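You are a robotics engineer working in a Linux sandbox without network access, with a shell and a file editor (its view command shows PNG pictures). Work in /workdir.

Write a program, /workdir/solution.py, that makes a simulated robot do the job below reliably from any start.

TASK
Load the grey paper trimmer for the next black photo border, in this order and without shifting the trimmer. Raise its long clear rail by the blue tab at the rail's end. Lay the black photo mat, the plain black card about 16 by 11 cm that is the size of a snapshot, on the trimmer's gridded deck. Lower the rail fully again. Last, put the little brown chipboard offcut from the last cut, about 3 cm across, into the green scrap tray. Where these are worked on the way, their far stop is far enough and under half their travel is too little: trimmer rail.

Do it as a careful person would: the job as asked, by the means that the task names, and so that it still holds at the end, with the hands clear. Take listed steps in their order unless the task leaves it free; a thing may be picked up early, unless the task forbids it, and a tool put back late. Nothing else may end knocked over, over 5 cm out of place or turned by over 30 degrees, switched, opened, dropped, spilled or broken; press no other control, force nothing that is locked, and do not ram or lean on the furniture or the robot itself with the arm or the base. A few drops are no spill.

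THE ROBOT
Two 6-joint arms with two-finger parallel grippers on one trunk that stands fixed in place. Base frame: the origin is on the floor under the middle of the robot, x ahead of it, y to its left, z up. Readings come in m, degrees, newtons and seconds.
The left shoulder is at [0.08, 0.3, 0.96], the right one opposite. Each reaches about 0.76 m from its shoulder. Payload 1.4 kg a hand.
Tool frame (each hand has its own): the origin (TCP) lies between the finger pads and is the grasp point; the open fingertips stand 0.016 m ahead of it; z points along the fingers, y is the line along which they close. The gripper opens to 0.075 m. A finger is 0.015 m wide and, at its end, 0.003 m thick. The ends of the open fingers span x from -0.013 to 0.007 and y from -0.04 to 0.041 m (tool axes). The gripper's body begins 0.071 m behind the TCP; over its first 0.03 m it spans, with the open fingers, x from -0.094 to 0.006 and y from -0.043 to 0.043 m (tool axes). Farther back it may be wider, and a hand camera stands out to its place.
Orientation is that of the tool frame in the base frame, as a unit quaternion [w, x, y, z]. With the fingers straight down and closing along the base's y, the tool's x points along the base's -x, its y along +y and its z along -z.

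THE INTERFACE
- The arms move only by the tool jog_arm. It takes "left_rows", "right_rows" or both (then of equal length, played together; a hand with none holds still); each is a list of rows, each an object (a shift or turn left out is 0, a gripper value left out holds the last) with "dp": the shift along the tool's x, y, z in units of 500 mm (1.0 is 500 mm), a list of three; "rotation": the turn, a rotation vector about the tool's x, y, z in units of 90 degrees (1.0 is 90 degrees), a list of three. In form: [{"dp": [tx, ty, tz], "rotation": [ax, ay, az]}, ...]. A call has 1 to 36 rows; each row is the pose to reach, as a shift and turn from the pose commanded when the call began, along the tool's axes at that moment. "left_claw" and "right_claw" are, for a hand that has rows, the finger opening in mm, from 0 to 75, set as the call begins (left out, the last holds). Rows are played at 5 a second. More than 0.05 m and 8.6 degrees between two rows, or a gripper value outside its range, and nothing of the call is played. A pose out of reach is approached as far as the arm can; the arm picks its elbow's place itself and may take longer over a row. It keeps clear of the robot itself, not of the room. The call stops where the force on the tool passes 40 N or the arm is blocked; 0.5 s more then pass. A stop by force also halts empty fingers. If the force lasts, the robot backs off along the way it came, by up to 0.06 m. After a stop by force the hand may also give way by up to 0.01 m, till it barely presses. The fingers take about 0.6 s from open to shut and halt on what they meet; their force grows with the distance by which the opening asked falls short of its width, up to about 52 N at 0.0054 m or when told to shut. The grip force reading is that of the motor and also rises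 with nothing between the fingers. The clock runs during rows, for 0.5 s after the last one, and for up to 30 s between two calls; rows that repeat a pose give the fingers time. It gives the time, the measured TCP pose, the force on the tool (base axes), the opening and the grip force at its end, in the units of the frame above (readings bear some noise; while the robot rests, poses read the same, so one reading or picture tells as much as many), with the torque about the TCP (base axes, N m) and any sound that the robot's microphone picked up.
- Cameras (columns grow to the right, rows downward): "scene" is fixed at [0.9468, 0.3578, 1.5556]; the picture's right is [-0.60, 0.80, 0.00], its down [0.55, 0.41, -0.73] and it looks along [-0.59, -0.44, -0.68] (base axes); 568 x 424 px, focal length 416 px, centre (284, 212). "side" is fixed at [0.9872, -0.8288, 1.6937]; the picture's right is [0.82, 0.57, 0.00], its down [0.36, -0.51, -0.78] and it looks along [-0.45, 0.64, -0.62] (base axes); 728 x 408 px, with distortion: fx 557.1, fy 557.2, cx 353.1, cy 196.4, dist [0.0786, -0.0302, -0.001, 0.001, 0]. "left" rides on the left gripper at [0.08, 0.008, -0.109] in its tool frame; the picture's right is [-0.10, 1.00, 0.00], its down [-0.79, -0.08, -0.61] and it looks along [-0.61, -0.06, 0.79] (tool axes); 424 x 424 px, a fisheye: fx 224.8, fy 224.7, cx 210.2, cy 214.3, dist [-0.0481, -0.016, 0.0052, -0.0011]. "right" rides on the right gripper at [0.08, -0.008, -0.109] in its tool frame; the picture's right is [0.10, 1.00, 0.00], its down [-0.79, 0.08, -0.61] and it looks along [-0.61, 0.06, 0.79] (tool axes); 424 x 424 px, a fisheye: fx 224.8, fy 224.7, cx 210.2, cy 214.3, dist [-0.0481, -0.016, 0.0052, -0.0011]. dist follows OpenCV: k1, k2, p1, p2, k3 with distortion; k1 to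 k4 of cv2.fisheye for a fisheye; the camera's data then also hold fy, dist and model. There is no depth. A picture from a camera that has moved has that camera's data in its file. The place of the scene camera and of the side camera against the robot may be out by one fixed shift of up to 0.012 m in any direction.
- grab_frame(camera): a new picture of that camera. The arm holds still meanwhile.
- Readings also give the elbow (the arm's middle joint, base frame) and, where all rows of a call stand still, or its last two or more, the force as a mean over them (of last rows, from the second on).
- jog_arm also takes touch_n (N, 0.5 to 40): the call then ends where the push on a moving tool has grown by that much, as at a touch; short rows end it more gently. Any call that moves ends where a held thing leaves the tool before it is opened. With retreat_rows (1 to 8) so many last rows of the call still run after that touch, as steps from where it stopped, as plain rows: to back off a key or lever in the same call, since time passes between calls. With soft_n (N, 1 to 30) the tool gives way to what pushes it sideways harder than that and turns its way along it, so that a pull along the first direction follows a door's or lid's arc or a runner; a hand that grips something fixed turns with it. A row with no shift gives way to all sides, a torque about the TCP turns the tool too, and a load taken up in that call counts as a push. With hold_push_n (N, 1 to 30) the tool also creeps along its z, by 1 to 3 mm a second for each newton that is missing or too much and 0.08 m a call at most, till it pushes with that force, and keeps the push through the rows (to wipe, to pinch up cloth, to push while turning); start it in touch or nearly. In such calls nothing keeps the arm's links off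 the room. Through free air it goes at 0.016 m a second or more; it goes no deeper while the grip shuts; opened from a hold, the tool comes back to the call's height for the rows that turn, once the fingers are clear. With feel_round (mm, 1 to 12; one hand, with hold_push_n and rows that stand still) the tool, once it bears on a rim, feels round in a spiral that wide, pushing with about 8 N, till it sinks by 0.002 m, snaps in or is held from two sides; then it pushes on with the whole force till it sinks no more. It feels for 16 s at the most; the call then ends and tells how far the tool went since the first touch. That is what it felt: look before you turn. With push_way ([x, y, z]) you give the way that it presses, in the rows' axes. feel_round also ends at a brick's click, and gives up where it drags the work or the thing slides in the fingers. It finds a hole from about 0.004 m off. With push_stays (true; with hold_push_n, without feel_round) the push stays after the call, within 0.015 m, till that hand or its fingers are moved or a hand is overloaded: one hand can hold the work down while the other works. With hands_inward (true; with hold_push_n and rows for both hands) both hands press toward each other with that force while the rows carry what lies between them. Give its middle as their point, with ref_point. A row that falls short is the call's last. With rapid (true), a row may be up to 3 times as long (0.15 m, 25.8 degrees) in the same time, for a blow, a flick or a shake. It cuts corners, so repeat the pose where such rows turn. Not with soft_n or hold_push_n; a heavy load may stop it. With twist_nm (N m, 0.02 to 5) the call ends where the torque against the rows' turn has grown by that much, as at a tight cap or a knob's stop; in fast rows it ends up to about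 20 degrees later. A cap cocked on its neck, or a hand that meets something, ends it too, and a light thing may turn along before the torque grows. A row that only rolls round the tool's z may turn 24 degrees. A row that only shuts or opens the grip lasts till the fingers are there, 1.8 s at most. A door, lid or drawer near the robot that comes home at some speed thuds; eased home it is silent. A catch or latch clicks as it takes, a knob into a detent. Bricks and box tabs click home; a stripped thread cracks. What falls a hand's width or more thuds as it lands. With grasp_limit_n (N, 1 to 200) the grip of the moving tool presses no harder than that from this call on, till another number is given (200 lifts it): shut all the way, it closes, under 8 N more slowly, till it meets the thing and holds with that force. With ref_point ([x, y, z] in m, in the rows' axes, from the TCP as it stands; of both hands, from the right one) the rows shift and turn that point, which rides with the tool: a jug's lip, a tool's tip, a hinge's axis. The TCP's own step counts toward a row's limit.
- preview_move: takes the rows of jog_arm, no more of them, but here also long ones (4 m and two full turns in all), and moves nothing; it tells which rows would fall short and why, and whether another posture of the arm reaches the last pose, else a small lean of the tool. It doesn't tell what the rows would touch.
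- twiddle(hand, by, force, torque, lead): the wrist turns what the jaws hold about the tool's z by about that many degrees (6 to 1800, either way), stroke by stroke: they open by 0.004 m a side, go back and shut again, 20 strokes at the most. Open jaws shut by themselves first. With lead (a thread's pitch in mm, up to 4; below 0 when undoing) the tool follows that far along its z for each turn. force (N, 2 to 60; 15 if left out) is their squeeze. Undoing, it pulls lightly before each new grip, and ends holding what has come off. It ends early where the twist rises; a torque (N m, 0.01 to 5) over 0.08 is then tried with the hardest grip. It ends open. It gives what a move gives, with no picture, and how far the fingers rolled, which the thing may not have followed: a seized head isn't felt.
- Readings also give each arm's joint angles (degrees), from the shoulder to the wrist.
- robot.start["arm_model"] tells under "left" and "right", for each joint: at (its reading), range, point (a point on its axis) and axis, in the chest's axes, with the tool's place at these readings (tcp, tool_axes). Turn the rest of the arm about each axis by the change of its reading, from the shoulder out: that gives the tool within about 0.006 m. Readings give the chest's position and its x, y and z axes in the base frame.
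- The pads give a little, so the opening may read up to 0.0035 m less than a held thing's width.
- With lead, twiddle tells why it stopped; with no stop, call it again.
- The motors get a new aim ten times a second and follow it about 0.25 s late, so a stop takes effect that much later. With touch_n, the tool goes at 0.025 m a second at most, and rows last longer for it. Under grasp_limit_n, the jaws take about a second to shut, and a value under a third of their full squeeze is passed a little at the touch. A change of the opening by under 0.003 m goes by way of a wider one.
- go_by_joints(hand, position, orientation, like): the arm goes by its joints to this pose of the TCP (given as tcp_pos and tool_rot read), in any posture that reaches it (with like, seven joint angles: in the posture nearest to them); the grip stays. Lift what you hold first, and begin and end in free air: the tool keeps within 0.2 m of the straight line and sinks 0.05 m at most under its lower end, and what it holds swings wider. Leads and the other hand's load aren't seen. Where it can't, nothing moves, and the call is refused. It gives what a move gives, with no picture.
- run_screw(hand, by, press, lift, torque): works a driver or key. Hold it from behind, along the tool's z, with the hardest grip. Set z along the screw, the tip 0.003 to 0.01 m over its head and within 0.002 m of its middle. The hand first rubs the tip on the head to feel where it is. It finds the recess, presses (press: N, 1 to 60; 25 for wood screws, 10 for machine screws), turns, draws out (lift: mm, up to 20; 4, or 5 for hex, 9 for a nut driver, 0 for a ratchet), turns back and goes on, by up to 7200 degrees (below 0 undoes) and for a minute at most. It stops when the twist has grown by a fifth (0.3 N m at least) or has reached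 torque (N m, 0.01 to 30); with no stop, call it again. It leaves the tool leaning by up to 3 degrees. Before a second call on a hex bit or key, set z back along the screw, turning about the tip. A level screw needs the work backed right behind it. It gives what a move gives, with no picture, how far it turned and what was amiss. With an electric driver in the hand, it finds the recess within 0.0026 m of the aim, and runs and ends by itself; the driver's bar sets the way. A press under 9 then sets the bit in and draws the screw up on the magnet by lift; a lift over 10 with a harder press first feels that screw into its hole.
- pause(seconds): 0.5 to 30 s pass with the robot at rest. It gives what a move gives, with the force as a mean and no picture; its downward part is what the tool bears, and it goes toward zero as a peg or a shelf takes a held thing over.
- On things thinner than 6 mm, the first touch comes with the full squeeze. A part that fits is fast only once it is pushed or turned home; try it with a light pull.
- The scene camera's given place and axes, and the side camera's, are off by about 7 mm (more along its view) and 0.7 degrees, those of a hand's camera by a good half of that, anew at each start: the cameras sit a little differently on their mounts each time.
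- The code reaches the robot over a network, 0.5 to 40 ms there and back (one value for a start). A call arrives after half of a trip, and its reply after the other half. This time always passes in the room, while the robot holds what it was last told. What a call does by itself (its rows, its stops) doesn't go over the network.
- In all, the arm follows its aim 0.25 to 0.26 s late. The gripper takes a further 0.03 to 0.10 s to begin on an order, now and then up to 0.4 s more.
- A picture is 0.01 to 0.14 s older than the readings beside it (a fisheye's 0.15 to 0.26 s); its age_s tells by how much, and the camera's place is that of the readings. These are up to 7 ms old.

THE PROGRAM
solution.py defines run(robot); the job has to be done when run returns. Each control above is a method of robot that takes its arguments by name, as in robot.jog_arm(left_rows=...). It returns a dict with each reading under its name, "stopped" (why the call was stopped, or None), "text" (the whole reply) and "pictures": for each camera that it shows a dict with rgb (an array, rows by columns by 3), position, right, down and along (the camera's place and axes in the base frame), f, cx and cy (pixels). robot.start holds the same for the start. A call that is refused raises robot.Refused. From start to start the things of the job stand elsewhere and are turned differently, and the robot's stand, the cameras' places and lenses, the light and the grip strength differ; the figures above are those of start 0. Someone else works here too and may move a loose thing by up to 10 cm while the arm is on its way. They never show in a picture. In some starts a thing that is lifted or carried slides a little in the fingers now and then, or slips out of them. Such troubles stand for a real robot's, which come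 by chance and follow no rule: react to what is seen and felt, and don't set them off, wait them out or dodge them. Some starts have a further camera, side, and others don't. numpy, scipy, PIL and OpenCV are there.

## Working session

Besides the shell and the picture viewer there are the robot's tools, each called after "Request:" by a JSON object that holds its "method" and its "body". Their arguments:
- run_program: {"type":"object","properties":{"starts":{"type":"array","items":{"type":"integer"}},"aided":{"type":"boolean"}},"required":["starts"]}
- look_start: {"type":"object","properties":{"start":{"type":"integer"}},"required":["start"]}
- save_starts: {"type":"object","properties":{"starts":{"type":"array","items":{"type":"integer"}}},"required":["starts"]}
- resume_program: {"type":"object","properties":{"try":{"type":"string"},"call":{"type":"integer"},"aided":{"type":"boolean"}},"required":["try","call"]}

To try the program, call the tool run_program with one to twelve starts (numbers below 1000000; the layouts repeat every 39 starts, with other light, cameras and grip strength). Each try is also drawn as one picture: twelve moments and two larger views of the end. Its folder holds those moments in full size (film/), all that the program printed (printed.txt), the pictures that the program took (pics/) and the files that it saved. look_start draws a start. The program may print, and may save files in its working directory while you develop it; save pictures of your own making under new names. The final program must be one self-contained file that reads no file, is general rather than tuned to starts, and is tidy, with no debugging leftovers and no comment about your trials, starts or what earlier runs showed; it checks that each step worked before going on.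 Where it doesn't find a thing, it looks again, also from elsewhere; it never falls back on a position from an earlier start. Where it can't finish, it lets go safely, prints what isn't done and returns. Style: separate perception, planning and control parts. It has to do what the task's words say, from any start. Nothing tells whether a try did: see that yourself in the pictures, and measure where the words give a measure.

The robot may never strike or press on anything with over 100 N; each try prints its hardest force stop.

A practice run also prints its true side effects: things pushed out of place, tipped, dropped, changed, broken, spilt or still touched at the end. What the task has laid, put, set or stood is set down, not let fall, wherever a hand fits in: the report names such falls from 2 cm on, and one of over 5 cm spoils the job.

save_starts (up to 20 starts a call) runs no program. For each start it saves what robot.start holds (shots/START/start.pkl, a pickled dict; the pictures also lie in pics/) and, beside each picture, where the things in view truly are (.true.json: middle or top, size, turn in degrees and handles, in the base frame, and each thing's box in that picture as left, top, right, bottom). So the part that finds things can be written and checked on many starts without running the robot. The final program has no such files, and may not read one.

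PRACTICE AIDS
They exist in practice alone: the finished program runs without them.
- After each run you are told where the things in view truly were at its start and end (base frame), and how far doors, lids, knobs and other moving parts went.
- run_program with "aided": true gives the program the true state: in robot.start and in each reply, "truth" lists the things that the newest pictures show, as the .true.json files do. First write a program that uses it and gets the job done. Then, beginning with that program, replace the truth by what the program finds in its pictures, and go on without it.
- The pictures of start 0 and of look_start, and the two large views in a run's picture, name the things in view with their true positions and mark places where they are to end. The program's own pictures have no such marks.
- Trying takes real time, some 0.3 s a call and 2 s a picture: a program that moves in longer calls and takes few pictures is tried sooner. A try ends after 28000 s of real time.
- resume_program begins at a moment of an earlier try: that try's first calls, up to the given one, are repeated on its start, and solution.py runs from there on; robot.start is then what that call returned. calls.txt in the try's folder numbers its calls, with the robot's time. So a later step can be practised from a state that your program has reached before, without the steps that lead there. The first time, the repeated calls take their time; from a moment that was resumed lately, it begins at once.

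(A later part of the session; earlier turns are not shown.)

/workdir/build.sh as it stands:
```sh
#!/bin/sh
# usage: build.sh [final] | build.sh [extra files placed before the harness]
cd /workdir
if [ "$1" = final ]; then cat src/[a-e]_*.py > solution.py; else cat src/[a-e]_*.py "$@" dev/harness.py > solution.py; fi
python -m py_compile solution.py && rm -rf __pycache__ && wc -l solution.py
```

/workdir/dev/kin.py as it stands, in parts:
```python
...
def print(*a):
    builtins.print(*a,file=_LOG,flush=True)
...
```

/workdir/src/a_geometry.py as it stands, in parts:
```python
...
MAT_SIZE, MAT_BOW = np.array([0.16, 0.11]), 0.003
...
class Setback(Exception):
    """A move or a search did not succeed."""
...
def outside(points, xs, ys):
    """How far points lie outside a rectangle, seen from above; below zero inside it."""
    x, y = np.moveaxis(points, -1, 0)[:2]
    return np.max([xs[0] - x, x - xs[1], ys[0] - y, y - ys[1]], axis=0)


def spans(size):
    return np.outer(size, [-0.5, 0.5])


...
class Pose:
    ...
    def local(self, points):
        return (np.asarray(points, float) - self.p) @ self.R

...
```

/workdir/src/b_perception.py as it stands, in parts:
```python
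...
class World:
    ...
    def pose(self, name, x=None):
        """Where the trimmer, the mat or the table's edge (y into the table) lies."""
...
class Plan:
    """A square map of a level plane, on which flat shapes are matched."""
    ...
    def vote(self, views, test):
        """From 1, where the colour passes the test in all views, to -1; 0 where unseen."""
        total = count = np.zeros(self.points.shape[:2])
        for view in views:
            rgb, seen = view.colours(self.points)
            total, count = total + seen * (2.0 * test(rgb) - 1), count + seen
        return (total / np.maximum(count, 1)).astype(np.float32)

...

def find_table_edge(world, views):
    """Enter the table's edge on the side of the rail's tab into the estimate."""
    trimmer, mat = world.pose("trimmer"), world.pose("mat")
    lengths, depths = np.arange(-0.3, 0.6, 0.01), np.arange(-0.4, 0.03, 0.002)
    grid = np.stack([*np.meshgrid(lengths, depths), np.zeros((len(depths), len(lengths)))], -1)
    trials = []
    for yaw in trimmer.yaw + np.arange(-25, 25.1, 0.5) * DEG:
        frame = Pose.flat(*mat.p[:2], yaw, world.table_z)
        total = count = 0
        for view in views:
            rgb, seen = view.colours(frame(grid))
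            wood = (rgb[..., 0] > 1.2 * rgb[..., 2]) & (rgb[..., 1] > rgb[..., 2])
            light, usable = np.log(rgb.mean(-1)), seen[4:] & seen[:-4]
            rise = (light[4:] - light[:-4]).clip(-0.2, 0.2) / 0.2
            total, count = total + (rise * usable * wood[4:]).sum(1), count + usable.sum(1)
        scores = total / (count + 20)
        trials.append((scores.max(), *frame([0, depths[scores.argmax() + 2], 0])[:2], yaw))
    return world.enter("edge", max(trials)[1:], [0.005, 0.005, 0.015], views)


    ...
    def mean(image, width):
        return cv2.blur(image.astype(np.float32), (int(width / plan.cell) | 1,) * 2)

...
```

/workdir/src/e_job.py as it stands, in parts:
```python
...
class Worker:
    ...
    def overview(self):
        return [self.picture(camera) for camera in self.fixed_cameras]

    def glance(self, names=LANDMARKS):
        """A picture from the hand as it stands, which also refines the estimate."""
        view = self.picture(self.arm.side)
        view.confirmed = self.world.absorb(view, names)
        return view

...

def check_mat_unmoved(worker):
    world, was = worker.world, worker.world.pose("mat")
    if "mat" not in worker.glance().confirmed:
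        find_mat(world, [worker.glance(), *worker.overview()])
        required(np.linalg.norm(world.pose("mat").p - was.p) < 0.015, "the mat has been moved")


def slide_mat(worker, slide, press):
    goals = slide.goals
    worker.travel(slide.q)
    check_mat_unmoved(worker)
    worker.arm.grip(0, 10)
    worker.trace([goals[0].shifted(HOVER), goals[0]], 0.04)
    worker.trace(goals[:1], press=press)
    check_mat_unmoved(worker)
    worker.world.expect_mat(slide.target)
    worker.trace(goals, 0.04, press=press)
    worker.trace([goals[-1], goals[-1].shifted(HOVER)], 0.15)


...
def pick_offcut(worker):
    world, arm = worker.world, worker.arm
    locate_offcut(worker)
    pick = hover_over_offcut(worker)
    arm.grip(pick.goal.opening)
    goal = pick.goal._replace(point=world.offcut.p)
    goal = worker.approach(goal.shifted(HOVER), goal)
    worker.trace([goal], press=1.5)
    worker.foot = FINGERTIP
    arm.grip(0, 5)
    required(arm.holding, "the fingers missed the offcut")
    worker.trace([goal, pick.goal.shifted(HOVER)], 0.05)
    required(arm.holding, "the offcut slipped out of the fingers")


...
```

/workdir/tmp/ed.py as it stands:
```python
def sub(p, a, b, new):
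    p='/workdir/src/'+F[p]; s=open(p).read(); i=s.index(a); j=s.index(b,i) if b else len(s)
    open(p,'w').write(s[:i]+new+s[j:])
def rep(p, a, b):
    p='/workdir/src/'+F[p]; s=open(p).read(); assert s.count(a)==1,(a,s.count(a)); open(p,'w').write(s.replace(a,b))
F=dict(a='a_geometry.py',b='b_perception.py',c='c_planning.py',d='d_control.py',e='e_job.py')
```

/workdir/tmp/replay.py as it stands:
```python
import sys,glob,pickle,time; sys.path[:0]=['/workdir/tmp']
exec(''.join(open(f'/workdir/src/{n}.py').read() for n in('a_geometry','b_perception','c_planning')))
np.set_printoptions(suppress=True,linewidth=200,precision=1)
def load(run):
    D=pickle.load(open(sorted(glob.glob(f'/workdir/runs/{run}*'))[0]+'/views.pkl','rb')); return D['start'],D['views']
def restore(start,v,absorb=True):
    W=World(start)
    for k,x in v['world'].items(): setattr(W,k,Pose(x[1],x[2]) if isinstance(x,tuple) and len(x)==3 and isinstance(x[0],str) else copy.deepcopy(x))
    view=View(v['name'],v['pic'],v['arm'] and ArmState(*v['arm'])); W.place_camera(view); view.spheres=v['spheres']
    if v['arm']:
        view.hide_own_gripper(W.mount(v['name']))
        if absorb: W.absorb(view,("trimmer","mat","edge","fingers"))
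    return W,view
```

View /workdir/tmp/a.png

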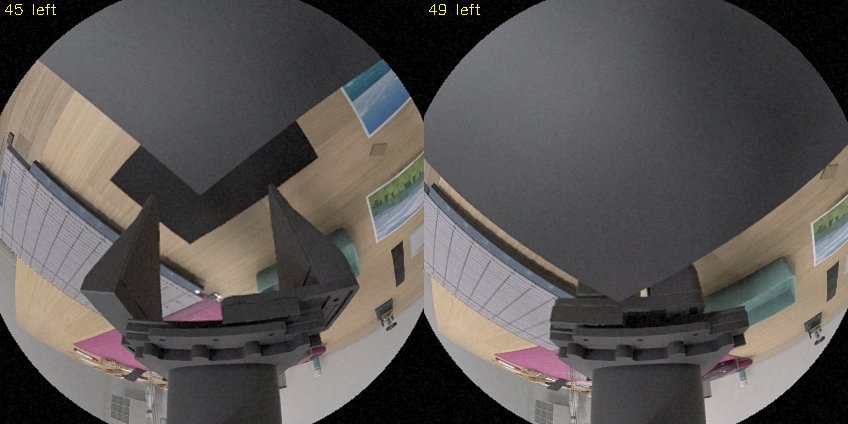

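```bash
cd /workdir/tmp && cat > e1.py <<'EOF'
from ed import *
rep('b', '''def find_table_edge(world, views):''', '''def mat_has_gone(world, views):
    """Whether the views show part of the mat's expected place uncovered."""
    mat = world.pose("mat")
    plan = Plan(mat.p, mat.p[2], 0.1, 0.003)
    inside = outside(mat.local(plan.points), *spans(MAT_SIZE)) < -0.006
    return (plan.vote(views, is_black)[inside] < 0).mean() > 0.06


def find_table_edge(world, views):''')
sub('e', 'def check_mat_unmoved', 'def slide_mat', '''def check_mat_unmoved(worker):
    view = worker.glance()
    if "mat" not in view.confirmed and mat_has_gone(worker.world, [view, *worker.overview()]):
        raise Setback("the mat has been moved")


''')
EOF
python e1.py && cat > mg.py <<'EOF'
from replay import *
import os
def frac(W,views):
    mat = W.pose("mat"); plan = Plan(mat.p, mat.p[2], 0.1, 0.003)
    inside = outside(mat.local(plan.points), *spans(MAT_SIZE)) < -0.006
    v=plan.vote(views, is_black)[inside]
    return (v<0).mean(), (v!=0).mean()
for run in sorted(os.listdir('/workdir/runs')):
    if run[:3] not in ('032','036','037'): continue
    try: start,V=load(run+'/') if False else (lambda D:(D['start'],D['views']))(pickle.load(open(f'/workdir/runs/{run}/views.pkl','rb')))
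    except Exception as e: continue
    out=[]
    for i,v in enumerate(V):
        if 'slide_mat' in v['where'] or 'check_mat' in v['where']:
            if v['name']!='left' or len(out)>2: continue
            W,view=restore(start,v)
            views=[view]+[restore(start,u)[1] for u in V[i+1:i+3] if u['name']!='left' and 'check_mat' in u['where']]
            f=frac(W,views); s=W.slots['mat']; r=[]
            for d in ((0.025,0),(0,0.025),(-0.05,0)):
                W2=copy.deepcopy(W); W2.x[s][:2]+=d; r.append(round(frac(W2,views)[0],2))
            out.append(f"{len(views)}:{f[0]:.2f}/{f[1]:.2f} {np.array(r)*100}")
    print(run,*out)
EOF
python mg.py
```

```text
032_start0 1:0.00/0.95 [15. 19. 36.]
032_start1 1:0.00/0.91 [11. 14. 45.]
032_start41 1:0.00/0.94 [10. 14. 44.]
032_start50 1:0.00/0.93 [15. 19. 37.]
032_start54 1:0.00/0.15 [ 6. 14.  1.]
032_start8 1:0.00/0.93 [15. 18. 37.]
036_start105 1:0.00/0.95 [11. 15. 45.] 1:0.00/0.78 [ 9. 12. 45.]
036_start106 1:0.00/0.95 [15. 15. 45.] 1:0.00/0.67 [ 7. 17. 43.]
036_start81 1:0.00/0.93 [15. 18. 36.] 1:0.00/0.68 [15. 18. 39.]
036_start82 1:0.00/0.94 [16. 19. 37.] 1:0.00/0.71 [17. 19. 36.]
036_start84 1:0.00/0.78 [ 8. 19.  7.] 1:0.00/0.44 [ 4. 19.  8.]
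036_start85 1:0.00/0.96 [15. 16. 44.] 1:0.00/0.68 [ 8. 17. 44.]
036_start87 1:0.00/0.94 [14. 18. 36.] 1:0.00/0.68 [15. 19. 41.]
036_start88 1:0.00/0.93 [14. 18. 37.] 1:0.00/0.69 [15. 18. 41.]
037_start46 1:0.00/0.95 [14. 16. 44.] 1:0.00/0.68 [ 7. 16. 42.]
037_start52 1:0.00/0.93 [15. 18. 36.] 1:0.00/0.70 [15. 18. 42.]
037_start55 1:0.00/0.89 [12. 13. 44.] 1:0.00/0.81 [10. 11. 44.]
037_start60 1:0.00/0.91 [10. 14. 23.] 1:0.00/0.63 [ 1. 18. 24.]
037_start71 1:0.00/0.96 [15. 15. 44.] 1:0.00/0.66 [ 8. 18. 44.]
037_start85 1:0.00/0.96 [14. 16. 44.] 1:0.00/0.68 [ 8. 17. 44.]
037_start93 1:0.00/0.23 [ 7. 14.  2.] 2:0.02/0.19 [ 9.  9. 15.] 3:0.00/0.46 [14. 18. 15.]
```

```bash
cd /workdir && sed -i 's/\[inside\] < 0).mean() > 0.06/[inside] < 0).mean() > 0.05/' src/b_perception.py; for r in 036_start105 037_start85; do n=$(grep -n "missed the offcut" runs/$r/log.txt | head -1 | cut -d: -f1); echo == $r; sed -n "$((n-9)),$((n+1))p" runs/$r/log.txt | sed -e 's/  */ /g' -e "s/'//g" | cut -c1-170; tail -n +$n runs/$r/log.txt | grep -E "TRUE chip|pick_offcut>(grip|trace|appr)" | sed -e 's/  */ /g' -e "s/'//g" | cut -c1-170 | head -12; grep "TRUE chip" runs/$r/log.txt | head -1| cut -c1-170; done
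```

```text
== 036_start105
[108 302] plan_pick => (1.080, [ 0.4 0.3 2.1 0.7 1.6 -0.4], G90) 1.4s
[109 307] cut>pick_offcut>hover_over_offcut>travel l tip [-345.2 37.2 47.7] miss [-0.8 0.1 -0.5] F [-2.0, 1.1, 0.0] w 74.9 0.0 
[110 307] absorb left tmef -> f [-0. -0. 0.]
[110 307] offcut_candidates => ((0.061, P[-343.8 35.7] 180)) 0.8s
[111 310] bin_offcut>pick_offcut>grip l tip [-345.4 37.9 47.3] miss [-0.7 0.3 -0.9] F [-0.8, -0.2, -0.2] w 27.0 0.1 
[112 312] bin_offcut>pick_offcut>approach>trace l tip [-344.5 36.1 19.8] miss [-0.7 -0.4 0.5] F [1.1, 0.5, 1.1] w 27.0 0.1 
[113 314] bin_offcut>pick_offcut>approach>trace l tip [-344.1 36.6 0.4] miss [-0.9 0.2 0.7] F [0.4, 0.2, 3.1] w 27.0 0.0 
[114 316] bin_offcut>pick_offcut>trace l tip [-344.1 36.7 0.3] miss [-0.8 0.1 0.6] F [0.5, -0.3, 2.9] w 27.0 0.1 
[115 319] bin_offcut>pick_offcut>grip l tip [-343. 36.8 1.7] miss [0.3 0.3 2.1] F [1.5, -0.9, 4.3] w 0.0 2.7 
[115 319] SETBACK the fingers missed the offcut
[117 323] _b>back_off l tip [-343.6 37.3 40.8] miss [-0.6 0.8 -1. ] F [0.9, 0.4, -2.1] w 0.0 1.4 
[121 330] TRUE chipboard offcut {centre: [0.31, 0.207, 0.761], yaw: -44.0, tilt: 0}
[132 351] bin_offcut>pick_offcut>grip l tip [-346.5 38.9 48.2] miss [0.5 0.8 0. ] F [-2.8, 1.6, -0.2] w 26.2 0.0 
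[133 354] bin_offcut>pick_offcut>approach>trace l tip [-345.1 36.8 20.5] miss [-0.3 -0.6 1.2] F [0.3, 0.3, 1.4] w 26.2 0.1 
[134 356] bin_offcut>pick_offcut>approach>trace l tip [-344.5 37.1 0.3] miss [ 0.1 -0.4 1.2] F [-0.3, 0.4, 3.0] w 26.2 0.1 
[135 358] bin_offcut>pick_offcut>trace l tip [-344.6 37.6 0.3] miss [ 0.1 -0.1 1.2] F [0.6, -0.1, 4.1] w 26.2 0.1 
[136 360] bin_offcut>pick_offcut>grip l tip [-344.4 38. 0.4] miss [0.4 0.2 1.4] F [2.1, -0.9, 4.2] w 12.9 3.4 
[137 362] bin_offcut>pick_offcut>trace l tip [-348.6 38.3 47.4] miss [-1.3 0.4 -0.6] F [-0.7, -0.7, -2.8] w 12.9 3.6 
[139 368] TRUE chipboard offcut {centre: [0.5, 0.281, 0.806], yaw: -32.0, tilt: 1}
[147 381] TRUE chipboard offcut {centre: [0.499, 0.281, 0.765], yaw: -31.0, tilt: 0}
[  1     0]    TRUE chipboard offcut {'centre': [0.31, 0.204, 0.761], 'yaw': -45.0, 'tilt': 0}
== 037_start85
[109 315] plan_pick => (5.443, [ 0.2 0.7 1.6 0.9 1.6 -1. ], G90) 2.7s
[110 322] cut>pick_offcut>hover_over_offcut>travel l tip [-233.2 128.7 47.9] miss [-1. -0.4 -0.2] F [-4.0, 0.7, 0.1] w 75.0 0.0 
[111 322] absorb left tmef -> tef [0.1 0. 0. ]
[111 322] offcut_candidates => ((0.076, P[-230.8 127.1] 147)) 1.0s
[112 326] bin_offcut>pick_offcut>grip l tip [-232.6 128.5 47.6] miss [-0.5 -0.7 -0.6] F [-3.9, 0.5, 0.4] w 26.8 0.0 
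[113 328] bin_offcut>pick_offcut>approach>trace l tip [-232.3 128. 19.9] miss [-0.9 -0.2 0.6] F [-1.0, 0.1, 2.1] w 26.8 0.0 
[114 330] bin_offcut>pick_offcut>approach>trace l tip [-231.4 127.4 0.8] miss [-1.3 -0.4 1.2] F [-5.1, 2.2, 1.7] w 26.8 0.0 
[115 332] bin_offcut>pick_offcut>trace l tip [-231.2 127.5 0.6] miss [-1. -0.4 1.1] F [-3.4, 1.2, 3.4] w 26.8 0.0 
[116 335] bin_offcut>pick_offcut>grip l tip [-230.1 127.9 0.8] miss [-0. 0.2 1.3] F [1.5, 0.7, 2.8] w 0.0 0.0 
[116 335] SETBACK the fingers missed the offcut
[118 339] _b>back_off l tip [-228. 127. 39.8] miss [-1. 0.2 -0.9] F [0.7, 0.8, -1.9] w 0.0 0.0 
[122 347] TRUE chipboard offcut {centre: [0.474, 0.21, 0.761], yaw: 104.0, tilt: 0}
[133 372] bin_offcut>pick_offcut>grip l tip [-181.9 105. 48. ] miss [-0.4 -0.4 -0.3] F [-6.2, 0.6, 0.2] w 26.2 0.1 
[134 374] bin_offcut>pick_offcut>approach>trace l tip [-181.9 105.2 19.6] miss [-0.4 0. 0.3] F [0.3, 0.2, 2.5] w 26.2 0.1 
[135 376] bin_offcut>pick_offcut>approach>trace l tip [-182.2 103.9 -0. ] miss [-1.5 -0.5 0.1] F [-3.7, 1.2, 2.5] w 26.2 0.0 
[136 377] bin_offcut>pick_offcut>trace l tip [-181.8 103.3 -0.2] miss [-1.3 -0.8 -0. ] F [-2.0, 0.8, 2.6] w 26.2 0.0 
[137 380] bin_offcut>pick_offcut>grip l tip [-181.2 103.4 -0.2] miss [-0.8 -0.5 -0.1] F [0.4, 0.6, 4.1] w 13.0 8.4 
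[138 382] bin_offcut>pick_offcut>trace l tip [-182.4 103.9 46.5] miss [-1.8 0.1 -1.4] F [0.1, -0.2, -1.8] w 13.0 7.4 
[140 386] TRUE chipboard offcut {centre: [0.51, 0.296, 0.809], yaw: 115.0, tilt: 0}
[148 401] TRUE chipboard offcut {centre: [0.509, 0.297, 0.765], yaw: 115.0, tilt: 0}
[  1     0]    TRUE chipboard offcut {'centre': [0.455, 0.262, 0.761], 'yaw': 104.0, 'tilt': 0}
```

```bash
cd /workdir && sed -i 's/worker.trace(\[goal\], press=1.5)/worker.trace([goal], press=2.5)/' src/e_job.py && ./build.sh
```

```text
1901 solution.py
```

Request:
{"method": "run_program", "body": {"starts": [132,45,99,42,43,44,48,49]}}

```text
start 132: the program ran to its end; ended at 588 s after 237 calls; force stops 0; side effects: none; picture: runs/038_start132/film.png
truly, at the start (base frame, m): trimmer rail middle [0.472, 0.42, 0.774], turned to -0.0 degrees (shut 0.0, open 100.0); black photo mat middle [0.18, 0.46, 0.762], its own corners [[0.098, 0.408, 0.76], [0.258, 0.402, 0.76], [0.262, 0.512, 0.76], [0.102, 0.518, 0.76]], 100% lying open; trimmer deck top [0.417, 0.43, 0.771], turned 0.0 degrees; chipboard offcut middle [0.034, 0.555, 0.761], turned -35.0 degrees; green scrap tray middle [0.182, 0.654, 0.775], turned 174.0 degrees; fern card middle [0.3, 0.768, 0.763], its own corners [[0.293, 0.705, 0.76], [0.359, 0.743, 0.763], [0.308, 0.831, 0.762], [0.242, 0.793, 0.76]], 100% lying open; hills snapshot middle [0.0, 0.655, 0.762], its own corners [[-0.078, 0.608, 0.76], [0.073, 0.6, 0.76], [0.078, 0.702, 0.76], [-0.073, 0.71, 0.76]], 100% lying open; swing-out ruler middle [0.307, 0.445, 0.768], turned to 0.0 degrees (shut 0.0, open 90.0); width stop middle [0.43, 0.595, 0.779], slid to 0.0 (shut 0.0, open 0.09); black feather die-cut middle [0.35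, 0.822, 0.763], turned 20.0 degrees; beach snapshot middle [-0.03, 0.48, 0.762], its own corners [[-0.102, 0.424, 0.76], [0.049, 0.434, 0.76], [0.042, 0.536, 0.76], [-0.109, 0.526, 0.761]], 100% lying open; narrow black mat middle [0.035, 0.86, 0.761], its own corners [[0.024, 0.755, 0.76], [0.053, 0.756, 0.76], [0.046, 0.965, 0.76], [0.017, 0.964, 0.76]], 100% lying open; black compass die-cut middle [0.367, 0.852, 0.763], turned -3.0 degrees; journal card middle [-0.035, 0.81, 0.761], its own corners [[-0.071, 0.757, 0.76], [0.005, 0.761, 0.76], [0.0, 0.863, 0.76], [-0.076, 0.859, 0.76]], 100% lying open; black wheel die-cut middle [0.354, 0.885, 0.763], turned 0.0 degrees; paper trimmer middle [0.412, 0.434, 0.77], turned 0.0 degrees
truly, at the end (base frame, m): trimmer rail middle [0.477, 0.418, 0.774], turned to 0.1 degrees (shut 0.0, open 100.0); black photo mat middle [0.422, 0.355, 0.77], its own corners [[0.495, 0.419, 0.771], [0.336, 0.4, 0.771], [0.349, 0.291, 0.768], [0.508, 0.31, 0.769]], 100% lying open; trimmer deck top [0.421, 0.429, 0.771], turned 0.0 degrees; chipboard offcut middle [0.184, 0.655, 0.765], turned -60.0 degrees; green scrap tray middle [0.182, 0.654, 0.775], turned 175.0 degrees; swing-out ruler middle [0.312, 0.445, 0.768], turned to 0.0 degrees (shut 0.0, open 90.0); width stop middle [0.436, 0.594, 0.779], slid to 0.0 (shut 0.0, open 0.09); paper trimmer middle [0.417, 0.433, 0.77], turned 0.0 degrees; fern card middle [0.3, 0.768, 0.763], its own corners [[0.293, 0.705, 0.76], [0.359, 0.743, 0.763], [0.308, 0.831, 0.762], [0.242, 0.793, 0.76]], 100% lying open
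truly, parts that move: trimmer rail turns from 0 (shut) to 100 (open) degrees: -0 at the start, -0 to 99.3 on the way, 0.1 at the end; swing-out ruler turns from 0 (shut) to 90 (open) degrees: 0 at the start, 0 to 0 on the way, 0 at the end; width stop slides from 0 (shut) to 90 (open) mm: 0 at the start, 0 to 0 on the way, 0 at the end; tape runner cover turns from 0 (shut) to 105 (open) degrees: -0 at the start, -0 to -0 on the way, -0 at the end; embosser lever turns from -9 (shut) to 0 (open) degrees: -9 at the start, -9 to -9 on the way, -9 at the end; rubber roller turns from 0 (shut) to 360 (open) degrees: -0.1 at the start, -0.1 to -0.1 on the way, -0.1 at the end

start 45: the program ran to its end; ended at 303 s after 128 calls; force stops 0; side effects: none; picture: runs/038_start45/film.png
truly, at the start (base frame, m): trimmer rail middle [0.522, 0.37, 0.774], turned to -0.0 degrees (shut 0.0, open 100.0); black photo mat middle [0.23, 0.41, 0.762], its own corners [[0.148, 0.358, 0.76], [0.308, 0.352, 0.76], [0.312, 0.462, 0.76], [0.152, 0.468, 0.76]], 100% lying open; trimmer deck top [0.467, 0.38, 0.771], turned 0.0 degrees; chipboard offcut middle [0.146, 0.483, 0.761], turned 60.0 degrees; green scrap tray middle [0.202, 0.605, 0.775], turned -68.0 degrees; swing-out ruler middle [0.357, 0.395, 0.768], turned to 0.0 degrees (shut 0.0, open 90.0); paper trimmer middle [0.462, 0.384, 0.77], turned 0.0 degrees; width stop middle [0.48, 0.545, 0.779], slid to 0.0 (shut 0.0, open 0.09); beach snapshot middle [0.02, 0.43, 0.762], its own corners [[-0.052, 0.374, 0.76], [0.099, 0.384, 0.76], [0.092, 0.486, 0.76], [-0.059, 0.476, 0.761]], 100% lying open; fern card middle [0.35, 0.718, 0.763], its own corners [[0.343, 0.655, 0.76], [0.409, 0.693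, 0.763], [0.358, 0.781, 0.762], [0.292, 0.743, 0.76]], 100% lying open
truly, at the end (base frame, m): trimmer rail middle [0.523, 0.37, 0.774], turned to 0.1 degrees (shut 0.0, open 100.0); black photo mat middle [0.466, 0.379, 0.772], its own corners [[0.391, 0.317, 0.77], [0.55, 0.331, 0.77], [0.54, 0.441, 0.773], [0.381, 0.426, 0.773]], 100% lying open; trimmer deck top [0.467, 0.38, 0.771], turned 0.0 degrees; chipboard offcut middle [0.198, 0.595, 0.765], turned 58.0 degrees; green scrap tray middle [0.202, 0.605, 0.775], turned -68.0 degrees; swing-out ruler middle [0.358, 0.395, 0.768], turned to 0.0 degrees (shut 0.0, open 90.0); width stop middle [0.48, 0.545, 0.779], slid to 0.0 (shut 0.0, open 0.09); hills snapshot middle [0.05, 0.605, 0.762], its own corners [[-0.028, 0.558, 0.76], [0.123, 0.55, 0.76], [0.128, 0.652, 0.76], [-0.023, 0.66, 0.76]], 100% lying open; fern card middle [0.35, 0.718, 0.763], its own corners [[0.343, 0.655, 0.76], [0.409, 0.693, 0.763], [0.358, 0.781, 0.762], [0.292, 0.743, 0.76]], 100% lying open; beach snapshot middle [0.02, 0.43, 0.762], its own corners [[-0.052, 0.374, 0.76], [0.099, 0.384, 0.76], [0.092, 0.486, 0.76], [-0.059, 0.476, 0.761]], 100% lying open; paper trimmer middle [0.463, 0.384, 0.77], turned 0.0 degrees
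truly, parts that move: trimmer rail turns from 0 (shut) to 100 (open) degrees: -0 at the start, -0 to 99.5 on the way, 0.1 at the end; swing-out ruler turns from 0 (shut) to 90 (open) degrees: 0 at the start, 0 to 0 on the way, 0 at the end; width stop slides from 0 (shut) to 90 (open) mm: 0 at the start, 0 to 0 on the way, 0 at the end; rubber roller turns from 0 (shut) to 360 (open) degrees: -0.1 at the start, -0.1 to -0.1 on the way, -0.1 at the end

start 99: the program ran to its end; ended at 306 s after 128 calls; force stops 0; side effects: none; picture: runs/038_start99/film.png
truly, at the start (base frame, m): trimmer rail middle [0.522, 0.42, 0.774], turned to -0.0 degrees (shut 0.0, open 100.0); black photo mat middle [0.23, 0.46, 0.762], its own corners [[0.148, 0.408, 0.76], [0.308, 0.402, 0.76], [0.312, 0.512, 0.76], [0.152, 0.518, 0.76]], 100% lying open; trimmer deck top [0.467, 0.43, 0.771], turned 0.0 degrees; chipboard offcut middle [0.088, 0.583, 0.761], turned 56.0 degrees; green scrap tray middle [0.253, 0.605, 0.775], turned -126.0 degrees; hills snapshot middle [0.05, 0.655, 0.762], its own corners [[-0.028, 0.608, 0.76], [0.123, 0.6, 0.76], [0.128, 0.702, 0.76], [-0.023, 0.71, 0.76]], 100% lying open; fern card middle [0.35, 0.768, 0.763], its own corners [[0.343, 0.705, 0.76], [0.409, 0.743, 0.763], [0.358, 0.831, 0.762], [0.292, 0.793, 0.76]], 100% lying open; beach snapshot middle [0.02, 0.48, 0.762], its own corners [[-0.052, 0.424, 0.76], [0.099, 0.434, 0.76], [0.092, 0.536, 0.76], [-0.059, 0.526, 0.761]], 100% lying open; swing-out ruler middle [0.357, 0.445, 0.768], turned to 0.0 degrees (shut 0.0, open 90.0); journal card middle [0.015, 0.81, 0.761], its own corners [[-0.021, 0.757, 0.76], [0.055, 0.761, 0.76], [0.05, 0.863, 0.76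], [-0.026, 0.859, 0.76]], 100% lying open; narrow black mat middle [0.085, 0.86, 0.761], its own corners [[0.074, 0.755, 0.76], [0.103, 0.756, 0.76], [0.096, 0.965, 0.76], [0.067, 0.964, 0.76]], 100% lying open; rubber brayer middle [-0.076, 0.725, 0.772], turned 3.0 degrees; width stop middle [0.48, 0.595, 0.779], slid to 0.0 (shut 0.0, open 0.09); rubber roller middle [-0.08, 0.8, 0.776], turned to -0.1 degrees (shut 0.0, open 360.0); black compass die-cut middle [0.417, 0.852, 0.763], turned -3.0 degrees; paper trimmer middle [0.462, 0.434, 0.77], turned 0.0 degrees
truly, at the end (base frame, m): trimmer rail middle [0.523, 0.42, 0.774], turned to 0.1 degrees (shut 0.0, open 100.0); black photo mat middle [0.468, 0.428, 0.772], its own corners [[0.395, 0.364, 0.77], [0.554, 0.382, 0.77], [0.542, 0.491, 0.773], [0.383, 0.474, 0.773]], 100% lying open; trimmer deck top [0.468, 0.429, 0.771], turned 0.0 degrees; chipboard offcut middle [0.253, 0.604, 0.765], turned 25.0 degrees; green scrap tray middle [0.253, 0.605, 0.775], turned -126.0 degrees; swing-out ruler middle [0.358, 0.444, 0.768], turned to 0.0 degrees (shut 0.0, open 90.0); width stop middle [0.48, 0.594, 0.779], slid to 0.0 (shut 0.0, open 0.09); paper trimmer middle [0.464, 0.433, 0.77], turned 0.0 degrees; beach snapshot middle [0.02, 0.48, 0.762], its own corners [[-0.052, 0.424, 0.76], [0.099, 0.434, 0.76], [0.092, 0.536, 0.76], [-0.059, 0.526, 0.761]], 100% lying open; hills snapshot middle [0.05, 0.655, 0.762], its own corners [[-0.028, 0.608, 0.76], [0.123, 0.6, 0.76], [0.129, 0.702, 0.76], [-0.023, 0.71, 0.76]], 100% lying open; fern card middle [0.35, 0.768, 0.763], its own corners [[0.343, 0.705, 0.76], [0.409, 0.743, 0.763], [0.358, 0.831, 0.762], [0.292, 0.793, 0.76]], 100% lying open
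truly, parts that move: trimmer rail turns from 0 (shut) to 100 (open) degrees: -0 at the start, -0 to 99.5 on the way, 0.1 at the end; swing-out ruler turns from 0 (shut) to 90 (open) degrees: 0 at the start, 0 to 0 on the way, 0 at the end; width stop slides from 0 (shut) to 90 (open) mm: 0 at the start, 0 to 0 on the way, 0 at the end; rubber roller turns from 0 (shut) to 360 (open) degrees: -0.1 at the start, -0.1 to -0.1 on the way, -0.1 at the end

start 42: the program ran to its end; ended at 328 s after 130 calls; force stops 0; side effects: none; picture: runs/038_start42/film.png
truly, at the start (base frame, m): trimmer rail middle [0.56, -0.037, 0.774], turned to -0.0 degrees (shut 0.0, open 100.0); black photo mat middle [0.382, 0.198, 0.762], its own corners [[0.287, 0.219, 0.76], [0.396, 0.102, 0.76], [0.477, 0.177, 0.76], [0.368, 0.294, 0.76]], 100% lying open; trimmer deck top [0.528, 0.009, 0.771], turned -45.0 degrees; chipboard offcut middle [0.5, 0.254, 0.761], turned -124.0 degrees; green scrap tray middle [0.491, 0.357, 0.775], turned 39.0 degrees; beach snapshot middle [0.247, 0.361, 0.762], its own corners [[0.157, 0.372, 0.76], [0.271, 0.272, 0.76], [0.338, 0.349, 0.76], [0.224, 0.449, 0.761]], 100% lying open; hills snapshot middle [0.392, 0.463, 0.762], its own corners [[0.304, 0.485, 0.76], [0.405, 0.373, 0.76], [0.481, 0.441, 0.76], [0.38, 0.554, 0.76]], 100% lying open; swing-out ruler middle [0.461, 0.098, 0.768], turned to 0.0 degrees (shut 0.0, open 90.0); rubber brayer middle [0.353, 0.601, 0.772], turned -42.0 degrees; fern card middle [0.685, 0.331, 0.763], its own corners [[0.635, 0.291, 0.76], [0.708, 0.272, 0.763], [0.735, 0.37, 0.762], [0.662, 0.39, 0.76]], 100% lying open; width stop middle [0.654, 0.117, 0.779], slid to 0.0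 (shut 0.0, open 0.09); journal card middle [0.477, 0.598, 0.761], its own corners [[0.415, 0.585, 0.76], [0.471, 0.534, 0.76], [0.54, 0.61, 0.76], [0.483, 0.661, 0.76]], 100% lying open; paper trimmer middle [0.528, 0.015, 0.77], turned -45.0 degrees; narrow black mat middle [0.562, 0.583, 0.761], its own corners [[0.48, 0.516, 0.76], [0.501, 0.497, 0.76], [0.644, 0.65, 0.76], [0.623, 0.67, 0.76]], 100% lying open; rubber roller middle [0.403, 0.658, 0.776], turned to -0.1 degrees (shut 0.0, open 360.0); black compass die-cut middle [0.791, 0.343, 0.763], turned -48.0 degrees
truly, at the end (base frame, m): trimmer rail middle [0.56, -0.037, 0.774], turned to 0.1 degrees (shut 0.0, open 100.0); black photo mat middle [0.525, 0.007, 0.772], its own corners [[0.534, 0.104, 0.773], [0.432, -0.019, 0.769], [0.516, -0.089, 0.77], [0.619, 0.034, 0.774]], 100% lying open; trimmer deck top [0.528, 0.009, 0.771], turned -45.0 degrees; chipboard offcut middle [0.487, 0.361, 0.765], turned -111.0 degrees; green scrap tray middle [0.491, 0.357, 0.775], turned 39.0 degrees; rubber brayer middle [0.353, 0.601, 0.772], turned -42.0 degrees; hills snapshot middle [0.392, 0.463, 0.762], its own corners [[0.304, 0.485, 0.76], [0.405, 0.373, 0.76], [0.481, 0.441, 0.76], [0.38, 0.554, 0.76]], 100% lying open; beach snapshot middle [0.247, 0.361, 0.762], its own corners [[0.157, 0.372, 0.76], [0.271, 0.272, 0.76], [0.338, 0.349, 0.76], [0.224, 0.449, 0.761]], 100% lying open; rubber roller middle [0.403, 0.658, 0.776], turned to -0.1 degrees (shut 0.0, open 360.0); journal card middle [0.477, 0.598, 0.761], its own corners [[0.415, 0.585, 0.76], [0.471, 0.534, 0.76], [0.54, 0.61, 0.76], [0.483, 0.661, 0.76]], 100% lying open
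truly, parts that move: trimmer rail turns from 0 (shut) to 100 (open) degrees: -0 at the start, -0 to 99 on the way, 0.1 at the end; swing-out ruler turns from 0 (shut) to 90 (open) degrees: 0 at the start, 0 to 0 on the way, 0 at the end; width stop slides from 0 (shut) to 90 (open) mm: 0 at the start, 0 to 0 on the way, 0 at the end; rubber roller turns from 0 (shut) to 360 (open) degrees: -0.1 at the start, -0.1 to -0.1 on the way, -0.1 at the end

start 43: the program ran to its end; ended at 346 s after 129 calls; force stops 0; side effects: none; picture: runs/038_start43/film.png
truly, at the start (base frame, m): trimmer rail middle [0.56, -0.108, 0.774], turned to -0.0 degrees (shut 0.0, open 100.0); black photo mat middle [0.382, 0.127, 0.762], its own corners [[0.287, 0.148, 0.76], [0.396, 0.031, 0.76], [0.477, 0.106, 0.76], [0.368, 0.223, 0.76]], 100% lying open; trimmer deck top [0.528, -0.061, 0.771], turned -45.0 degrees; chipboard offcut middle [0.482, 0.194, 0.761], turned -113.0 degrees; green scrap tray middle [0.57, 0.344, 0.775], turned 164.0 degrees; hills snapshot middle [0.392, 0.392, 0.762], its own corners [[0.304, 0.415, 0.76], [0.405, 0.302, 0.76], [0.481, 0.37, 0.76], [0.38, 0.483, 0.76]], 100% lying open; beach snapshot middle [0.247, 0.29, 0.762], its own corners [[0.157, 0.301, 0.76], [0.271, 0.202, 0.76], [0.338, 0.279, 0.76], [0.224, 0.378, 0.761]], 100% lying open; rubber brayer middle [0.353, 0.531, 0.772], turned -42.0 degrees; journal card middle [0.477, 0.527, 0.761], its own corners [[0.415, 0.515, 0.76], [0.471, 0.464, 0.76], [0.54, 0.539, 0.76], [0.483, 0.59, 0.76]], 100% lying open; narrow black mat middle [0.562, 0.513, 0.761], its own corners [[0.48, 0.446, 0.76], [0.501, 0.426, 0.76], [0.644, 0.579, 0.76], [0.623, 0.599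, 0.76]], 100% lying open; paper trimmer middle [0.528, -0.055, 0.77], turned -45.0 degrees; rubber roller middle [0.403, 0.587, 0.776], turned to -0.1 degrees (shut 0.0, open 360.0); swing-out ruler middle [0.461, 0.027, 0.768], turned to 0.0 degrees (shut 0.0, open 90.0); fern card middle [0.685, 0.26, 0.763], its own corners [[0.635, 0.221, 0.76], [0.708, 0.201, 0.763], [0.735, 0.3, 0.762], [0.662, 0.319, 0.76]], 100% lying open; width stop middle [0.654, 0.046, 0.779], slid to 0.0 (shut 0.0, open 0.09); black feather die-cut middle [0.758, 0.263, 0.763], turned -25.0 degrees
truly, at the end (base frame, m): trimmer rail middle [0.561, -0.11, 0.774], turned to 0.1 degrees (shut 0.0, open 100.0); black photo mat middle [0.529, -0.064, 0.772], its own corners [[0.541, 0.032, 0.773], [0.434, -0.087, 0.769], [0.516, -0.16, 0.77], [0.623, -0.042, 0.774]], 100% lying open; trimmer deck top [0.529, -0.064, 0.771], turned -44.0 degrees; chipboard offcut middle [0.564, 0.344, 0.765], turned -95.0 degrees; green scrap tray middle [0.57, 0.344, 0.775], turned 164.0 degrees; rubber brayer middle [0.353, 0.531, 0.772], turned -42.0 degrees; rubber roller middle [0.403, 0.587, 0.776], turned to -0.1 degrees (shut 0.0, open 360.0); hills snapshot middle [0.392, 0.392, 0.762], its own corners [[0.304, 0.415, 0.76], [0.405, 0.302, 0.76], [0.481, 0.37, 0.76], [0.38, 0.483, 0.76]], 100% lying open; journal card middle [0.477, 0.527, 0.761], its own corners [[0.415, 0.515, 0.76], [0.471, 0.464, 0.76], [0.54, 0.539, 0.76], [0.483, 0.59, 0.76]], 100% lying open; beach snapshot middle [0.247, 0.29, 0.762], its own corners [[0.157, 0.301, 0.76], [0.271, 0.202, 0.76], [0.338, 0.279, 0.76], [0.224, 0.378, 0.761]], 100% lying open
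truly, parts that move: trimmer rail turns from 0 (shut) to 100 (open) degrees: -0 at the start, -0 to 99.1 on the way, 0.1 at the end; rubber roller turns from 0 (shut) to 360 (open) degrees: -0.1 at the start, -0.1 to -0.1 on the way, -0.1 at the end; swing-out ruler turns from 0 (shut) to 90 (open) degrees: 0 at the start, 0 to 0 on the way, 0 at the end; width stop slides from 0 (shut) to 90 (open) mm: 0 at the start, 0 to 0 on the way, 0 at the end

start 44: the program ran to its end; ended at 341 s after 130 calls; force stops 0; side effects: none; picture: runs/038_start44/film.png
truly, at the start (base frame, m): trimmer rail middle [0.56, -0.037, 0.774], turned to -0.0 degrees (shut 0.0, open 100.0); black photo mat middle [0.382, 0.198, 0.762], its own corners [[0.287, 0.219, 0.76], [0.396, 0.102, 0.76], [0.477, 0.177, 0.76], [0.368, 0.294, 0.76]], 100% lying open; trimmer deck top [0.528, 0.009, 0.771], turned -45.0 degrees; chipboard offcut middle [0.562, 0.254, 0.761], turned 161.0 degrees; green scrap tray middle [0.502, 0.358, 0.775], turned 41.0 degrees; hills snapshot middle [0.392, 0.463, 0.762], its own corners [[0.304, 0.485, 0.76], [0.405, 0.373, 0.76], [0.481, 0.441, 0.76], [0.38, 0.554, 0.76]], 100% lying open; beach snapshot middle [0.247, 0.361, 0.762], its own corners [[0.157, 0.372, 0.76], [0.271, 0.272, 0.76], [0.338, 0.349, 0.76], [0.224, 0.449, 0.761]], 100% lying open; swing-out ruler middle [0.461, 0.098, 0.768], turned to 0.0 degrees (shut 0.0, open 90.0); rubber brayer middle [0.353, 0.601, 0.772], turned -42.0 degrees; fern card middle [0.685, 0.331, 0.763], its own corners [[0.635, 0.291, 0.76], [0.708, 0.272, 0.763], [0.735, 0.37, 0.762], [0.662, 0.39, 0.76]], 100% lying open; journal card middle [0.477, 0.598, 0.761], its own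 corners [[0.415, 0.585, 0.76], [0.471, 0.534, 0.76], [0.54, 0.61, 0.76], [0.483, 0.661, 0.76]], 100% lying open; width stop middle [0.654, 0.117, 0.779], slid to 0.0 (shut 0.0, open 0.09); paper trimmer middle [0.528, 0.015, 0.77], turned -45.0 degrees; narrow black mat middle [0.562, 0.583, 0.761], its own corners [[0.48, 0.516, 0.76], [0.501, 0.497, 0.76], [0.644, 0.65, 0.76], [0.623, 0.67, 0.76]], 100% lying open; rubber roller middle [0.403, 0.658, 0.776], turned to -0.1 degrees (shut 0.0, open 360.0); black feather die-cut middle [0.758, 0.334, 0.763], turned -25.0 degrees
truly, at the end (base frame, m): trimmer rail middle [0.561, -0.038, 0.774], turned to 0.1 degrees (shut 0.0, open 100.0); black photo mat middle [0.528, 0.009, 0.772], its own corners [[0.537, 0.106, 0.773], [0.435, -0.017, 0.769], [0.519, -0.087, 0.77], [0.622, 0.035, 0.774]], 100% lying open; trimmer deck top [0.529, 0.008, 0.771], turned -45.0 degrees; chipboard offcut middle [0.504, 0.358, 0.765], turned 173.0 degrees; green scrap tray middle [0.502, 0.358, 0.775], turned 41.0 degrees; rubber brayer middle [0.353, 0.601, 0.772], turned -42.0 degrees; hills snapshot middle [0.392, 0.463, 0.762], its own corners [[0.304, 0.485, 0.76], [0.405, 0.373, 0.76], [0.481, 0.441, 0.76], [0.38, 0.554, 0.76]], 100% lying open; beach snapshot middle [0.247, 0.361, 0.762], its own corners [[0.157, 0.372, 0.76], [0.271, 0.272, 0.76], [0.338, 0.349, 0.76], [0.224, 0.449, 0.761]], 100% lying open; rubber roller middle [0.403, 0.658, 0.776], turned to -0.1 degrees (shut 0.0, open 360.0); journal card middle [0.477, 0.598, 0.761], its own corners [[0.415, 0.585, 0.76], [0.471, 0.534, 0.76], [0.54, 0.61, 0.76], [0.483, 0.661, 0.76]], 100% lying open
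truly, parts that move: trimmer rail turns from 0 (shut) to 100 (open) degrees: -0 at the start, -0 to 99.7 on the way, 0.1 at the end; swing-out ruler turns from 0 (shut) to 90 (open) degrees: 0 at the start, 0 to 0 on the way, 0 at the end; width stop slides from 0 (shut) to 90 (open) mm: 0 at the start, 0 to 0 on the way, 0 at the end; rubber roller turns from 0 (shut) to 360 (open) degrees: -0.1 at the start, -0.1 to -0.1 on the way, -0.1 at the end

start 48: the program ran to its end; ended at 332 s after 130 calls; force stops 0; side effects: none; picture: runs/038_start48/film.png
truly, at the start (base frame, m): trimmer rail middle [0.631, -0.037, 0.774], turned to -0.0 degrees (shut 0.0, open 100.0); black photo mat middle [0.453, 0.198, 0.762], its own corners [[0.358, 0.219, 0.76], [0.467, 0.102, 0.76], [0.547, 0.177, 0.76], [0.438, 0.294, 0.76]], 100% lying open; trimmer deck top [0.599, 0.009, 0.771], turned -45.0 degrees; chipboard offcut middle [0.616, 0.253, 0.761], turned 113.0 degrees; green scrap tray middle [0.566, 0.345, 0.775], turned 36.0 degrees; beach snapshot middle [0.318, 0.361, 0.762], its own corners [[0.227, 0.372, 0.76], [0.342, 0.272, 0.76], [0.409, 0.349, 0.76], [0.294, 0.449, 0.761]], 100% lying open; hills snapshot middle [0.463, 0.463, 0.762], its own corners [[0.375, 0.485, 0.76], [0.476, 0.373, 0.76], [0.552, 0.441, 0.76], [0.45, 0.554, 0.76]], 100% lying open; swing-out ruler middle [0.532, 0.098, 0.768], turned to 0.0 degrees (shut 0.0, open 90.0); rubber brayer middle [0.424, 0.601, 0.772], turned -42.0 degrees; journal card middle [0.548, 0.598, 0.761], its own corners [[0.486, 0.585, 0.76], [0.542, 0.534, 0.76], [0.61, 0.61, 0.76], [0.554, 0.661, 0.76]], 100% lying open; paper trimmer middle [0.598, 0.015, 0.77], turned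 -45.0 degrees; fern card middle [0.756, 0.331, 0.763], its own corners [[0.706, 0.291, 0.76], [0.779, 0.272, 0.763], [0.805, 0.37, 0.762], [0.732, 0.39, 0.76]], 100% lying open; rubber roller middle [0.474, 0.658, 0.776], turned to -0.1 degrees (shut 0.0, open 360.0); width stop middle [0.725, 0.117, 0.779], slid to 0.0 (shut 0.0, open 0.09); narrow black mat middle [0.633, 0.583, 0.761], its own corners [[0.551, 0.516, 0.76], [0.572, 0.497, 0.76], [0.715, 0.65, 0.76], [0.694, 0.67, 0.76]], 100% lying open; black feather die-cut middle [0.828, 0.334, 0.763], turned -25.0 degrees
truly, at the end (base frame, m): trimmer rail middle [0.631, -0.038, 0.774], turned to 0.1 degrees (shut 0.0, open 100.0); black photo mat middle [0.603, 0.007, 0.772], its own corners [[0.62, 0.102, 0.774], [0.508, -0.012, 0.77], [0.587, -0.089, 0.77], [0.699, 0.026, 0.774]], 100% lying open; trimmer deck top [0.599, 0.008, 0.771], turned -45.0 degrees; chipboard offcut middle [0.564, 0.352, 0.765], turned 122.0 degrees; green scrap tray middle [0.565, 0.345, 0.775], turned 36.0 degrees; rubber brayer middle [0.424, 0.601, 0.772], turned -42.0 degrees; beach snapshot middle [0.318, 0.361, 0.762], its own corners [[0.227, 0.372, 0.76], [0.342, 0.272, 0.76], [0.409, 0.349, 0.76], [0.294, 0.449, 0.761]], 100% lying open; hills snapshot middle [0.463, 0.463, 0.762], its own corners [[0.375, 0.485, 0.76], [0.476, 0.373, 0.76], [0.552, 0.441, 0.76], [0.45, 0.554, 0.76]], 100% lying open; rubber roller middle [0.474, 0.658, 0.776], turned to -0.1 degrees (shut 0.0, open 360.0)
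truly, parts that move: trimmer rail turns from 0 (shut) to 100 (open) degrees: -0 at the start, -0 to 100 on the way, 0.1 at the end; swing-out ruler turns from 0 (shut) to 90 (open) degrees: 0 at the start, 0 to 0 on the way, 0 at the end; rubber roller turns from 0 (shut) to 360 (open) degrees: -0.1 at the start, -0.1 to -0.1 on the way, -0.1 at the end; width stop slides from 0 (shut) to 90 (open) mm: 0 at the start, 0 to 0 on the way, 0 at the end

start 49: the program ran to its end; ended at 325 s after 130 calls; force stops 0; side effects: none; picture: runs/038_start49/film.png
truly, at the start (base frame, m): trimmer rail middle [0.595, -0.002, 0.774], turned to -0.0 degrees (shut 0.0, open 100.0); black photo mat middle [0.417, 0.233, 0.762], its own corners [[0.323, 0.254, 0.76], [0.432, 0.137, 0.76], [0.512, 0.212, 0.76], [0.403, 0.329, 0.76]], 100% lying open; trimmer deck top [0.563, 0.045, 0.771], turned -45.0 degrees; chipboard offcut middle [0.457, 0.356, 0.761], turned -125.0 degrees; green scrap tray middle [0.557, 0.451, 0.775], turned 46.0 degrees; beach snapshot middle [0.283, 0.396, 0.762], its own corners [[0.192, 0.407, 0.76], [0.307, 0.308, 0.76], [0.374, 0.385, 0.76], [0.259, 0.484, 0.761]], 100% lying open; swing-out ruler middle [0.496, 0.133, 0.768], turned to 0.0 degrees (shut 0.0, open 90.0); hills snapshot middle [0.428, 0.498, 0.762], its own corners [[0.339, 0.521, 0.76], [0.441, 0.408, 0.76], [0.516, 0.476, 0.76], [0.415, 0.589, 0.76]], 100% lying open; paper trimmer middle [0.563, 0.051, 0.77], turned -45.0 degrees; rubber brayer middle [0.388, 0.637, 0.772], turned -42.0 degrees; width stop middle [0.689, 0.152, 0.779], slid to 0.0 (shut 0.0, open 0.09); fern card middle [0.72, 0.366, 0.763], its own corners [[0.671, 0.327,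 0.76], [0.744, 0.307, 0.763], [0.77, 0.406, 0.762], [0.697, 0.425, 0.76]], 100% lying open; journal card middle [0.513, 0.633, 0.761], its own corners [[0.45, 0.621, 0.76], [0.506, 0.57, 0.76], [0.575, 0.645, 0.76], [0.519, 0.696, 0.76]], 100% lying open; narrow black mat middle [0.597, 0.619, 0.761], its own corners [[0.515, 0.552, 0.76], [0.536, 0.532, 0.76], [0.68, 0.686, 0.76], [0.659, 0.705, 0.76]], 100% lying open; rubber roller middle [0.438, 0.693, 0.776], turned to -0.1 degrees (shut 0.0, open 360.0); black feather die-cut middle [0.793, 0.369, 0.763], turned -25.0 degrees
truly, at the end (base frame, m): trimmer rail middle [0.597, -0.004, 0.774], turned to 0.1 degrees (shut 0.0, open 100.0); black photo mat middle [0.564, 0.039, 0.772], its own corners [[0.577, 0.136, 0.773], [0.47, 0.016, 0.769], [0.552, -0.057, 0.77], [0.659, 0.062, 0.774]], 100% lying open; trimmer deck top [0.565, 0.042, 0.771], turned -44.0 degrees; chipboard offcut middle [0.554, 0.451, 0.765], turned -115.0 degrees; green scrap tray middle [0.557, 0.451, 0.775], turned 46.0 degrees; rubber brayer middle [0.388, 0.637, 0.772], turned -42.0 degrees; beach snapshot middle [0.283, 0.396, 0.762], its own corners [[0.192, 0.407, 0.76], [0.307, 0.308, 0.76], [0.374, 0.385, 0.76], [0.259, 0.484, 0.761]], 100% lying open; hills snapshot middle [0.428, 0.498, 0.762], its own corners [[0.339, 0.521, 0.76], [0.441, 0.408, 0.76], [0.516, 0.476, 0.76], [0.415, 0.589, 0.76]], 100% lying open; rubber roller middle [0.438, 0.693, 0.776], turned to -0.1 degrees (shut 0.0, open 360.0)
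truly, parts that move: trimmer rail turns from 0 (shut) to 100 (open) degrees: -0 at the start, -0 to 99.3 on the way, 0.1 at the end; swing-out ruler turns from 0 (shut) to 90 (open) degrees: 0 at the start, 0 to 0 on the way, 0 at the end; width stop slides from 0 (shut) to 90 (open) mm: 0 at the start, 0 to 0 on the way, 0 at the end; rubber roller turns from 0 (shut) to 360 (open) degrees: -0.1 at the start, -0.1 to -0.1 on the way, -0.1 at the end
```

```bash
cd /workdir; for r in 038_start132 038_start43 038_start49; do echo == $r; grep -E "SETBACK|STOP|TRUE trimmer deck|plan_slide_on_deck => \(|plan_pinch => \(" runs/$r/log.txt | sed -e 's/  */ /g' -e "s/'//g" | cut -c1-170; done; grep -c SETBACK runs/038*/log.txt
```

```text
== 038_start132
[ 43 107] plan_pinch => ([ 0.8 0.8 2. 1.5 2.1 -1.9], (G22, G22, G22), (G22, G22, G22, G22), P[-423.9 -452.1] -0) 32.7s
[ 70 192] plan_pinch => ([ 0.4 1.3 0.7 0.9 2.6 -0.1], (G32, G32, G32), (G32, G32, G32, G32, G32), P[-417.2 -447.9] 180) 5.6s
[ 70 192] SETBACK the mat cannot be slid to the tables edge
[118 281] plan_pinch => ([ 0.3 1.3 0.7 0.9 2.6 -0.1], (G32, G32, G32), (G32, G32, G32, G32, G32), P[-418.8 -447.2] 180) 5.6s
[118 281] SETBACK the mat cannot be slid to the tables edge
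[164 379] plan_pinch => ([ 0.9 0.9 2. 1.5 2.2 -1.8], (G12, G12, G12), (G12, G12), P[-451.7 -446.6] 180) 19.1s
== 038_start43
[ 43 107] plan_pinch => ([1.2 1.1 0.9 1.5 2.2 0.4], (G52, G52, G52), (G52)..6, P[-404.1 -329.7] 45) 16.0s
[ 54 150] plan_pinch => ([1.2 1. 1.1 1.4 2.2 0.4], (G52, G52, G52), (G52)..6, P[-415.9 -340.1] 45) 14.7s
== 038_start49
[ 44 109] plan_pinch => ([1.1 0.9 1.4 1.2 2.4 0.5], (G34, G34, G34), (G34, G34, G34, G34, G34), P[-351.7 -429.6] 45) 3.7s
[ 55 141] plan_pinch => ([1. 0.7 1.6 1.1 2.3 0.4], (G43, G43, G43), (G43)..6, P[-363.7 -442.3] 45) 4.5s
runs/038_start132/log.txt:2
runs/038_start42/log.txt:0
runs/038_start43/log.txt:0
runs/038_start44/log.txt:0
runs/038_start45/log.txt:0
runs/038_start48/log.txt:0
runs/038_start49/log.txt:0
runs/038_start99/log.txt:0
```

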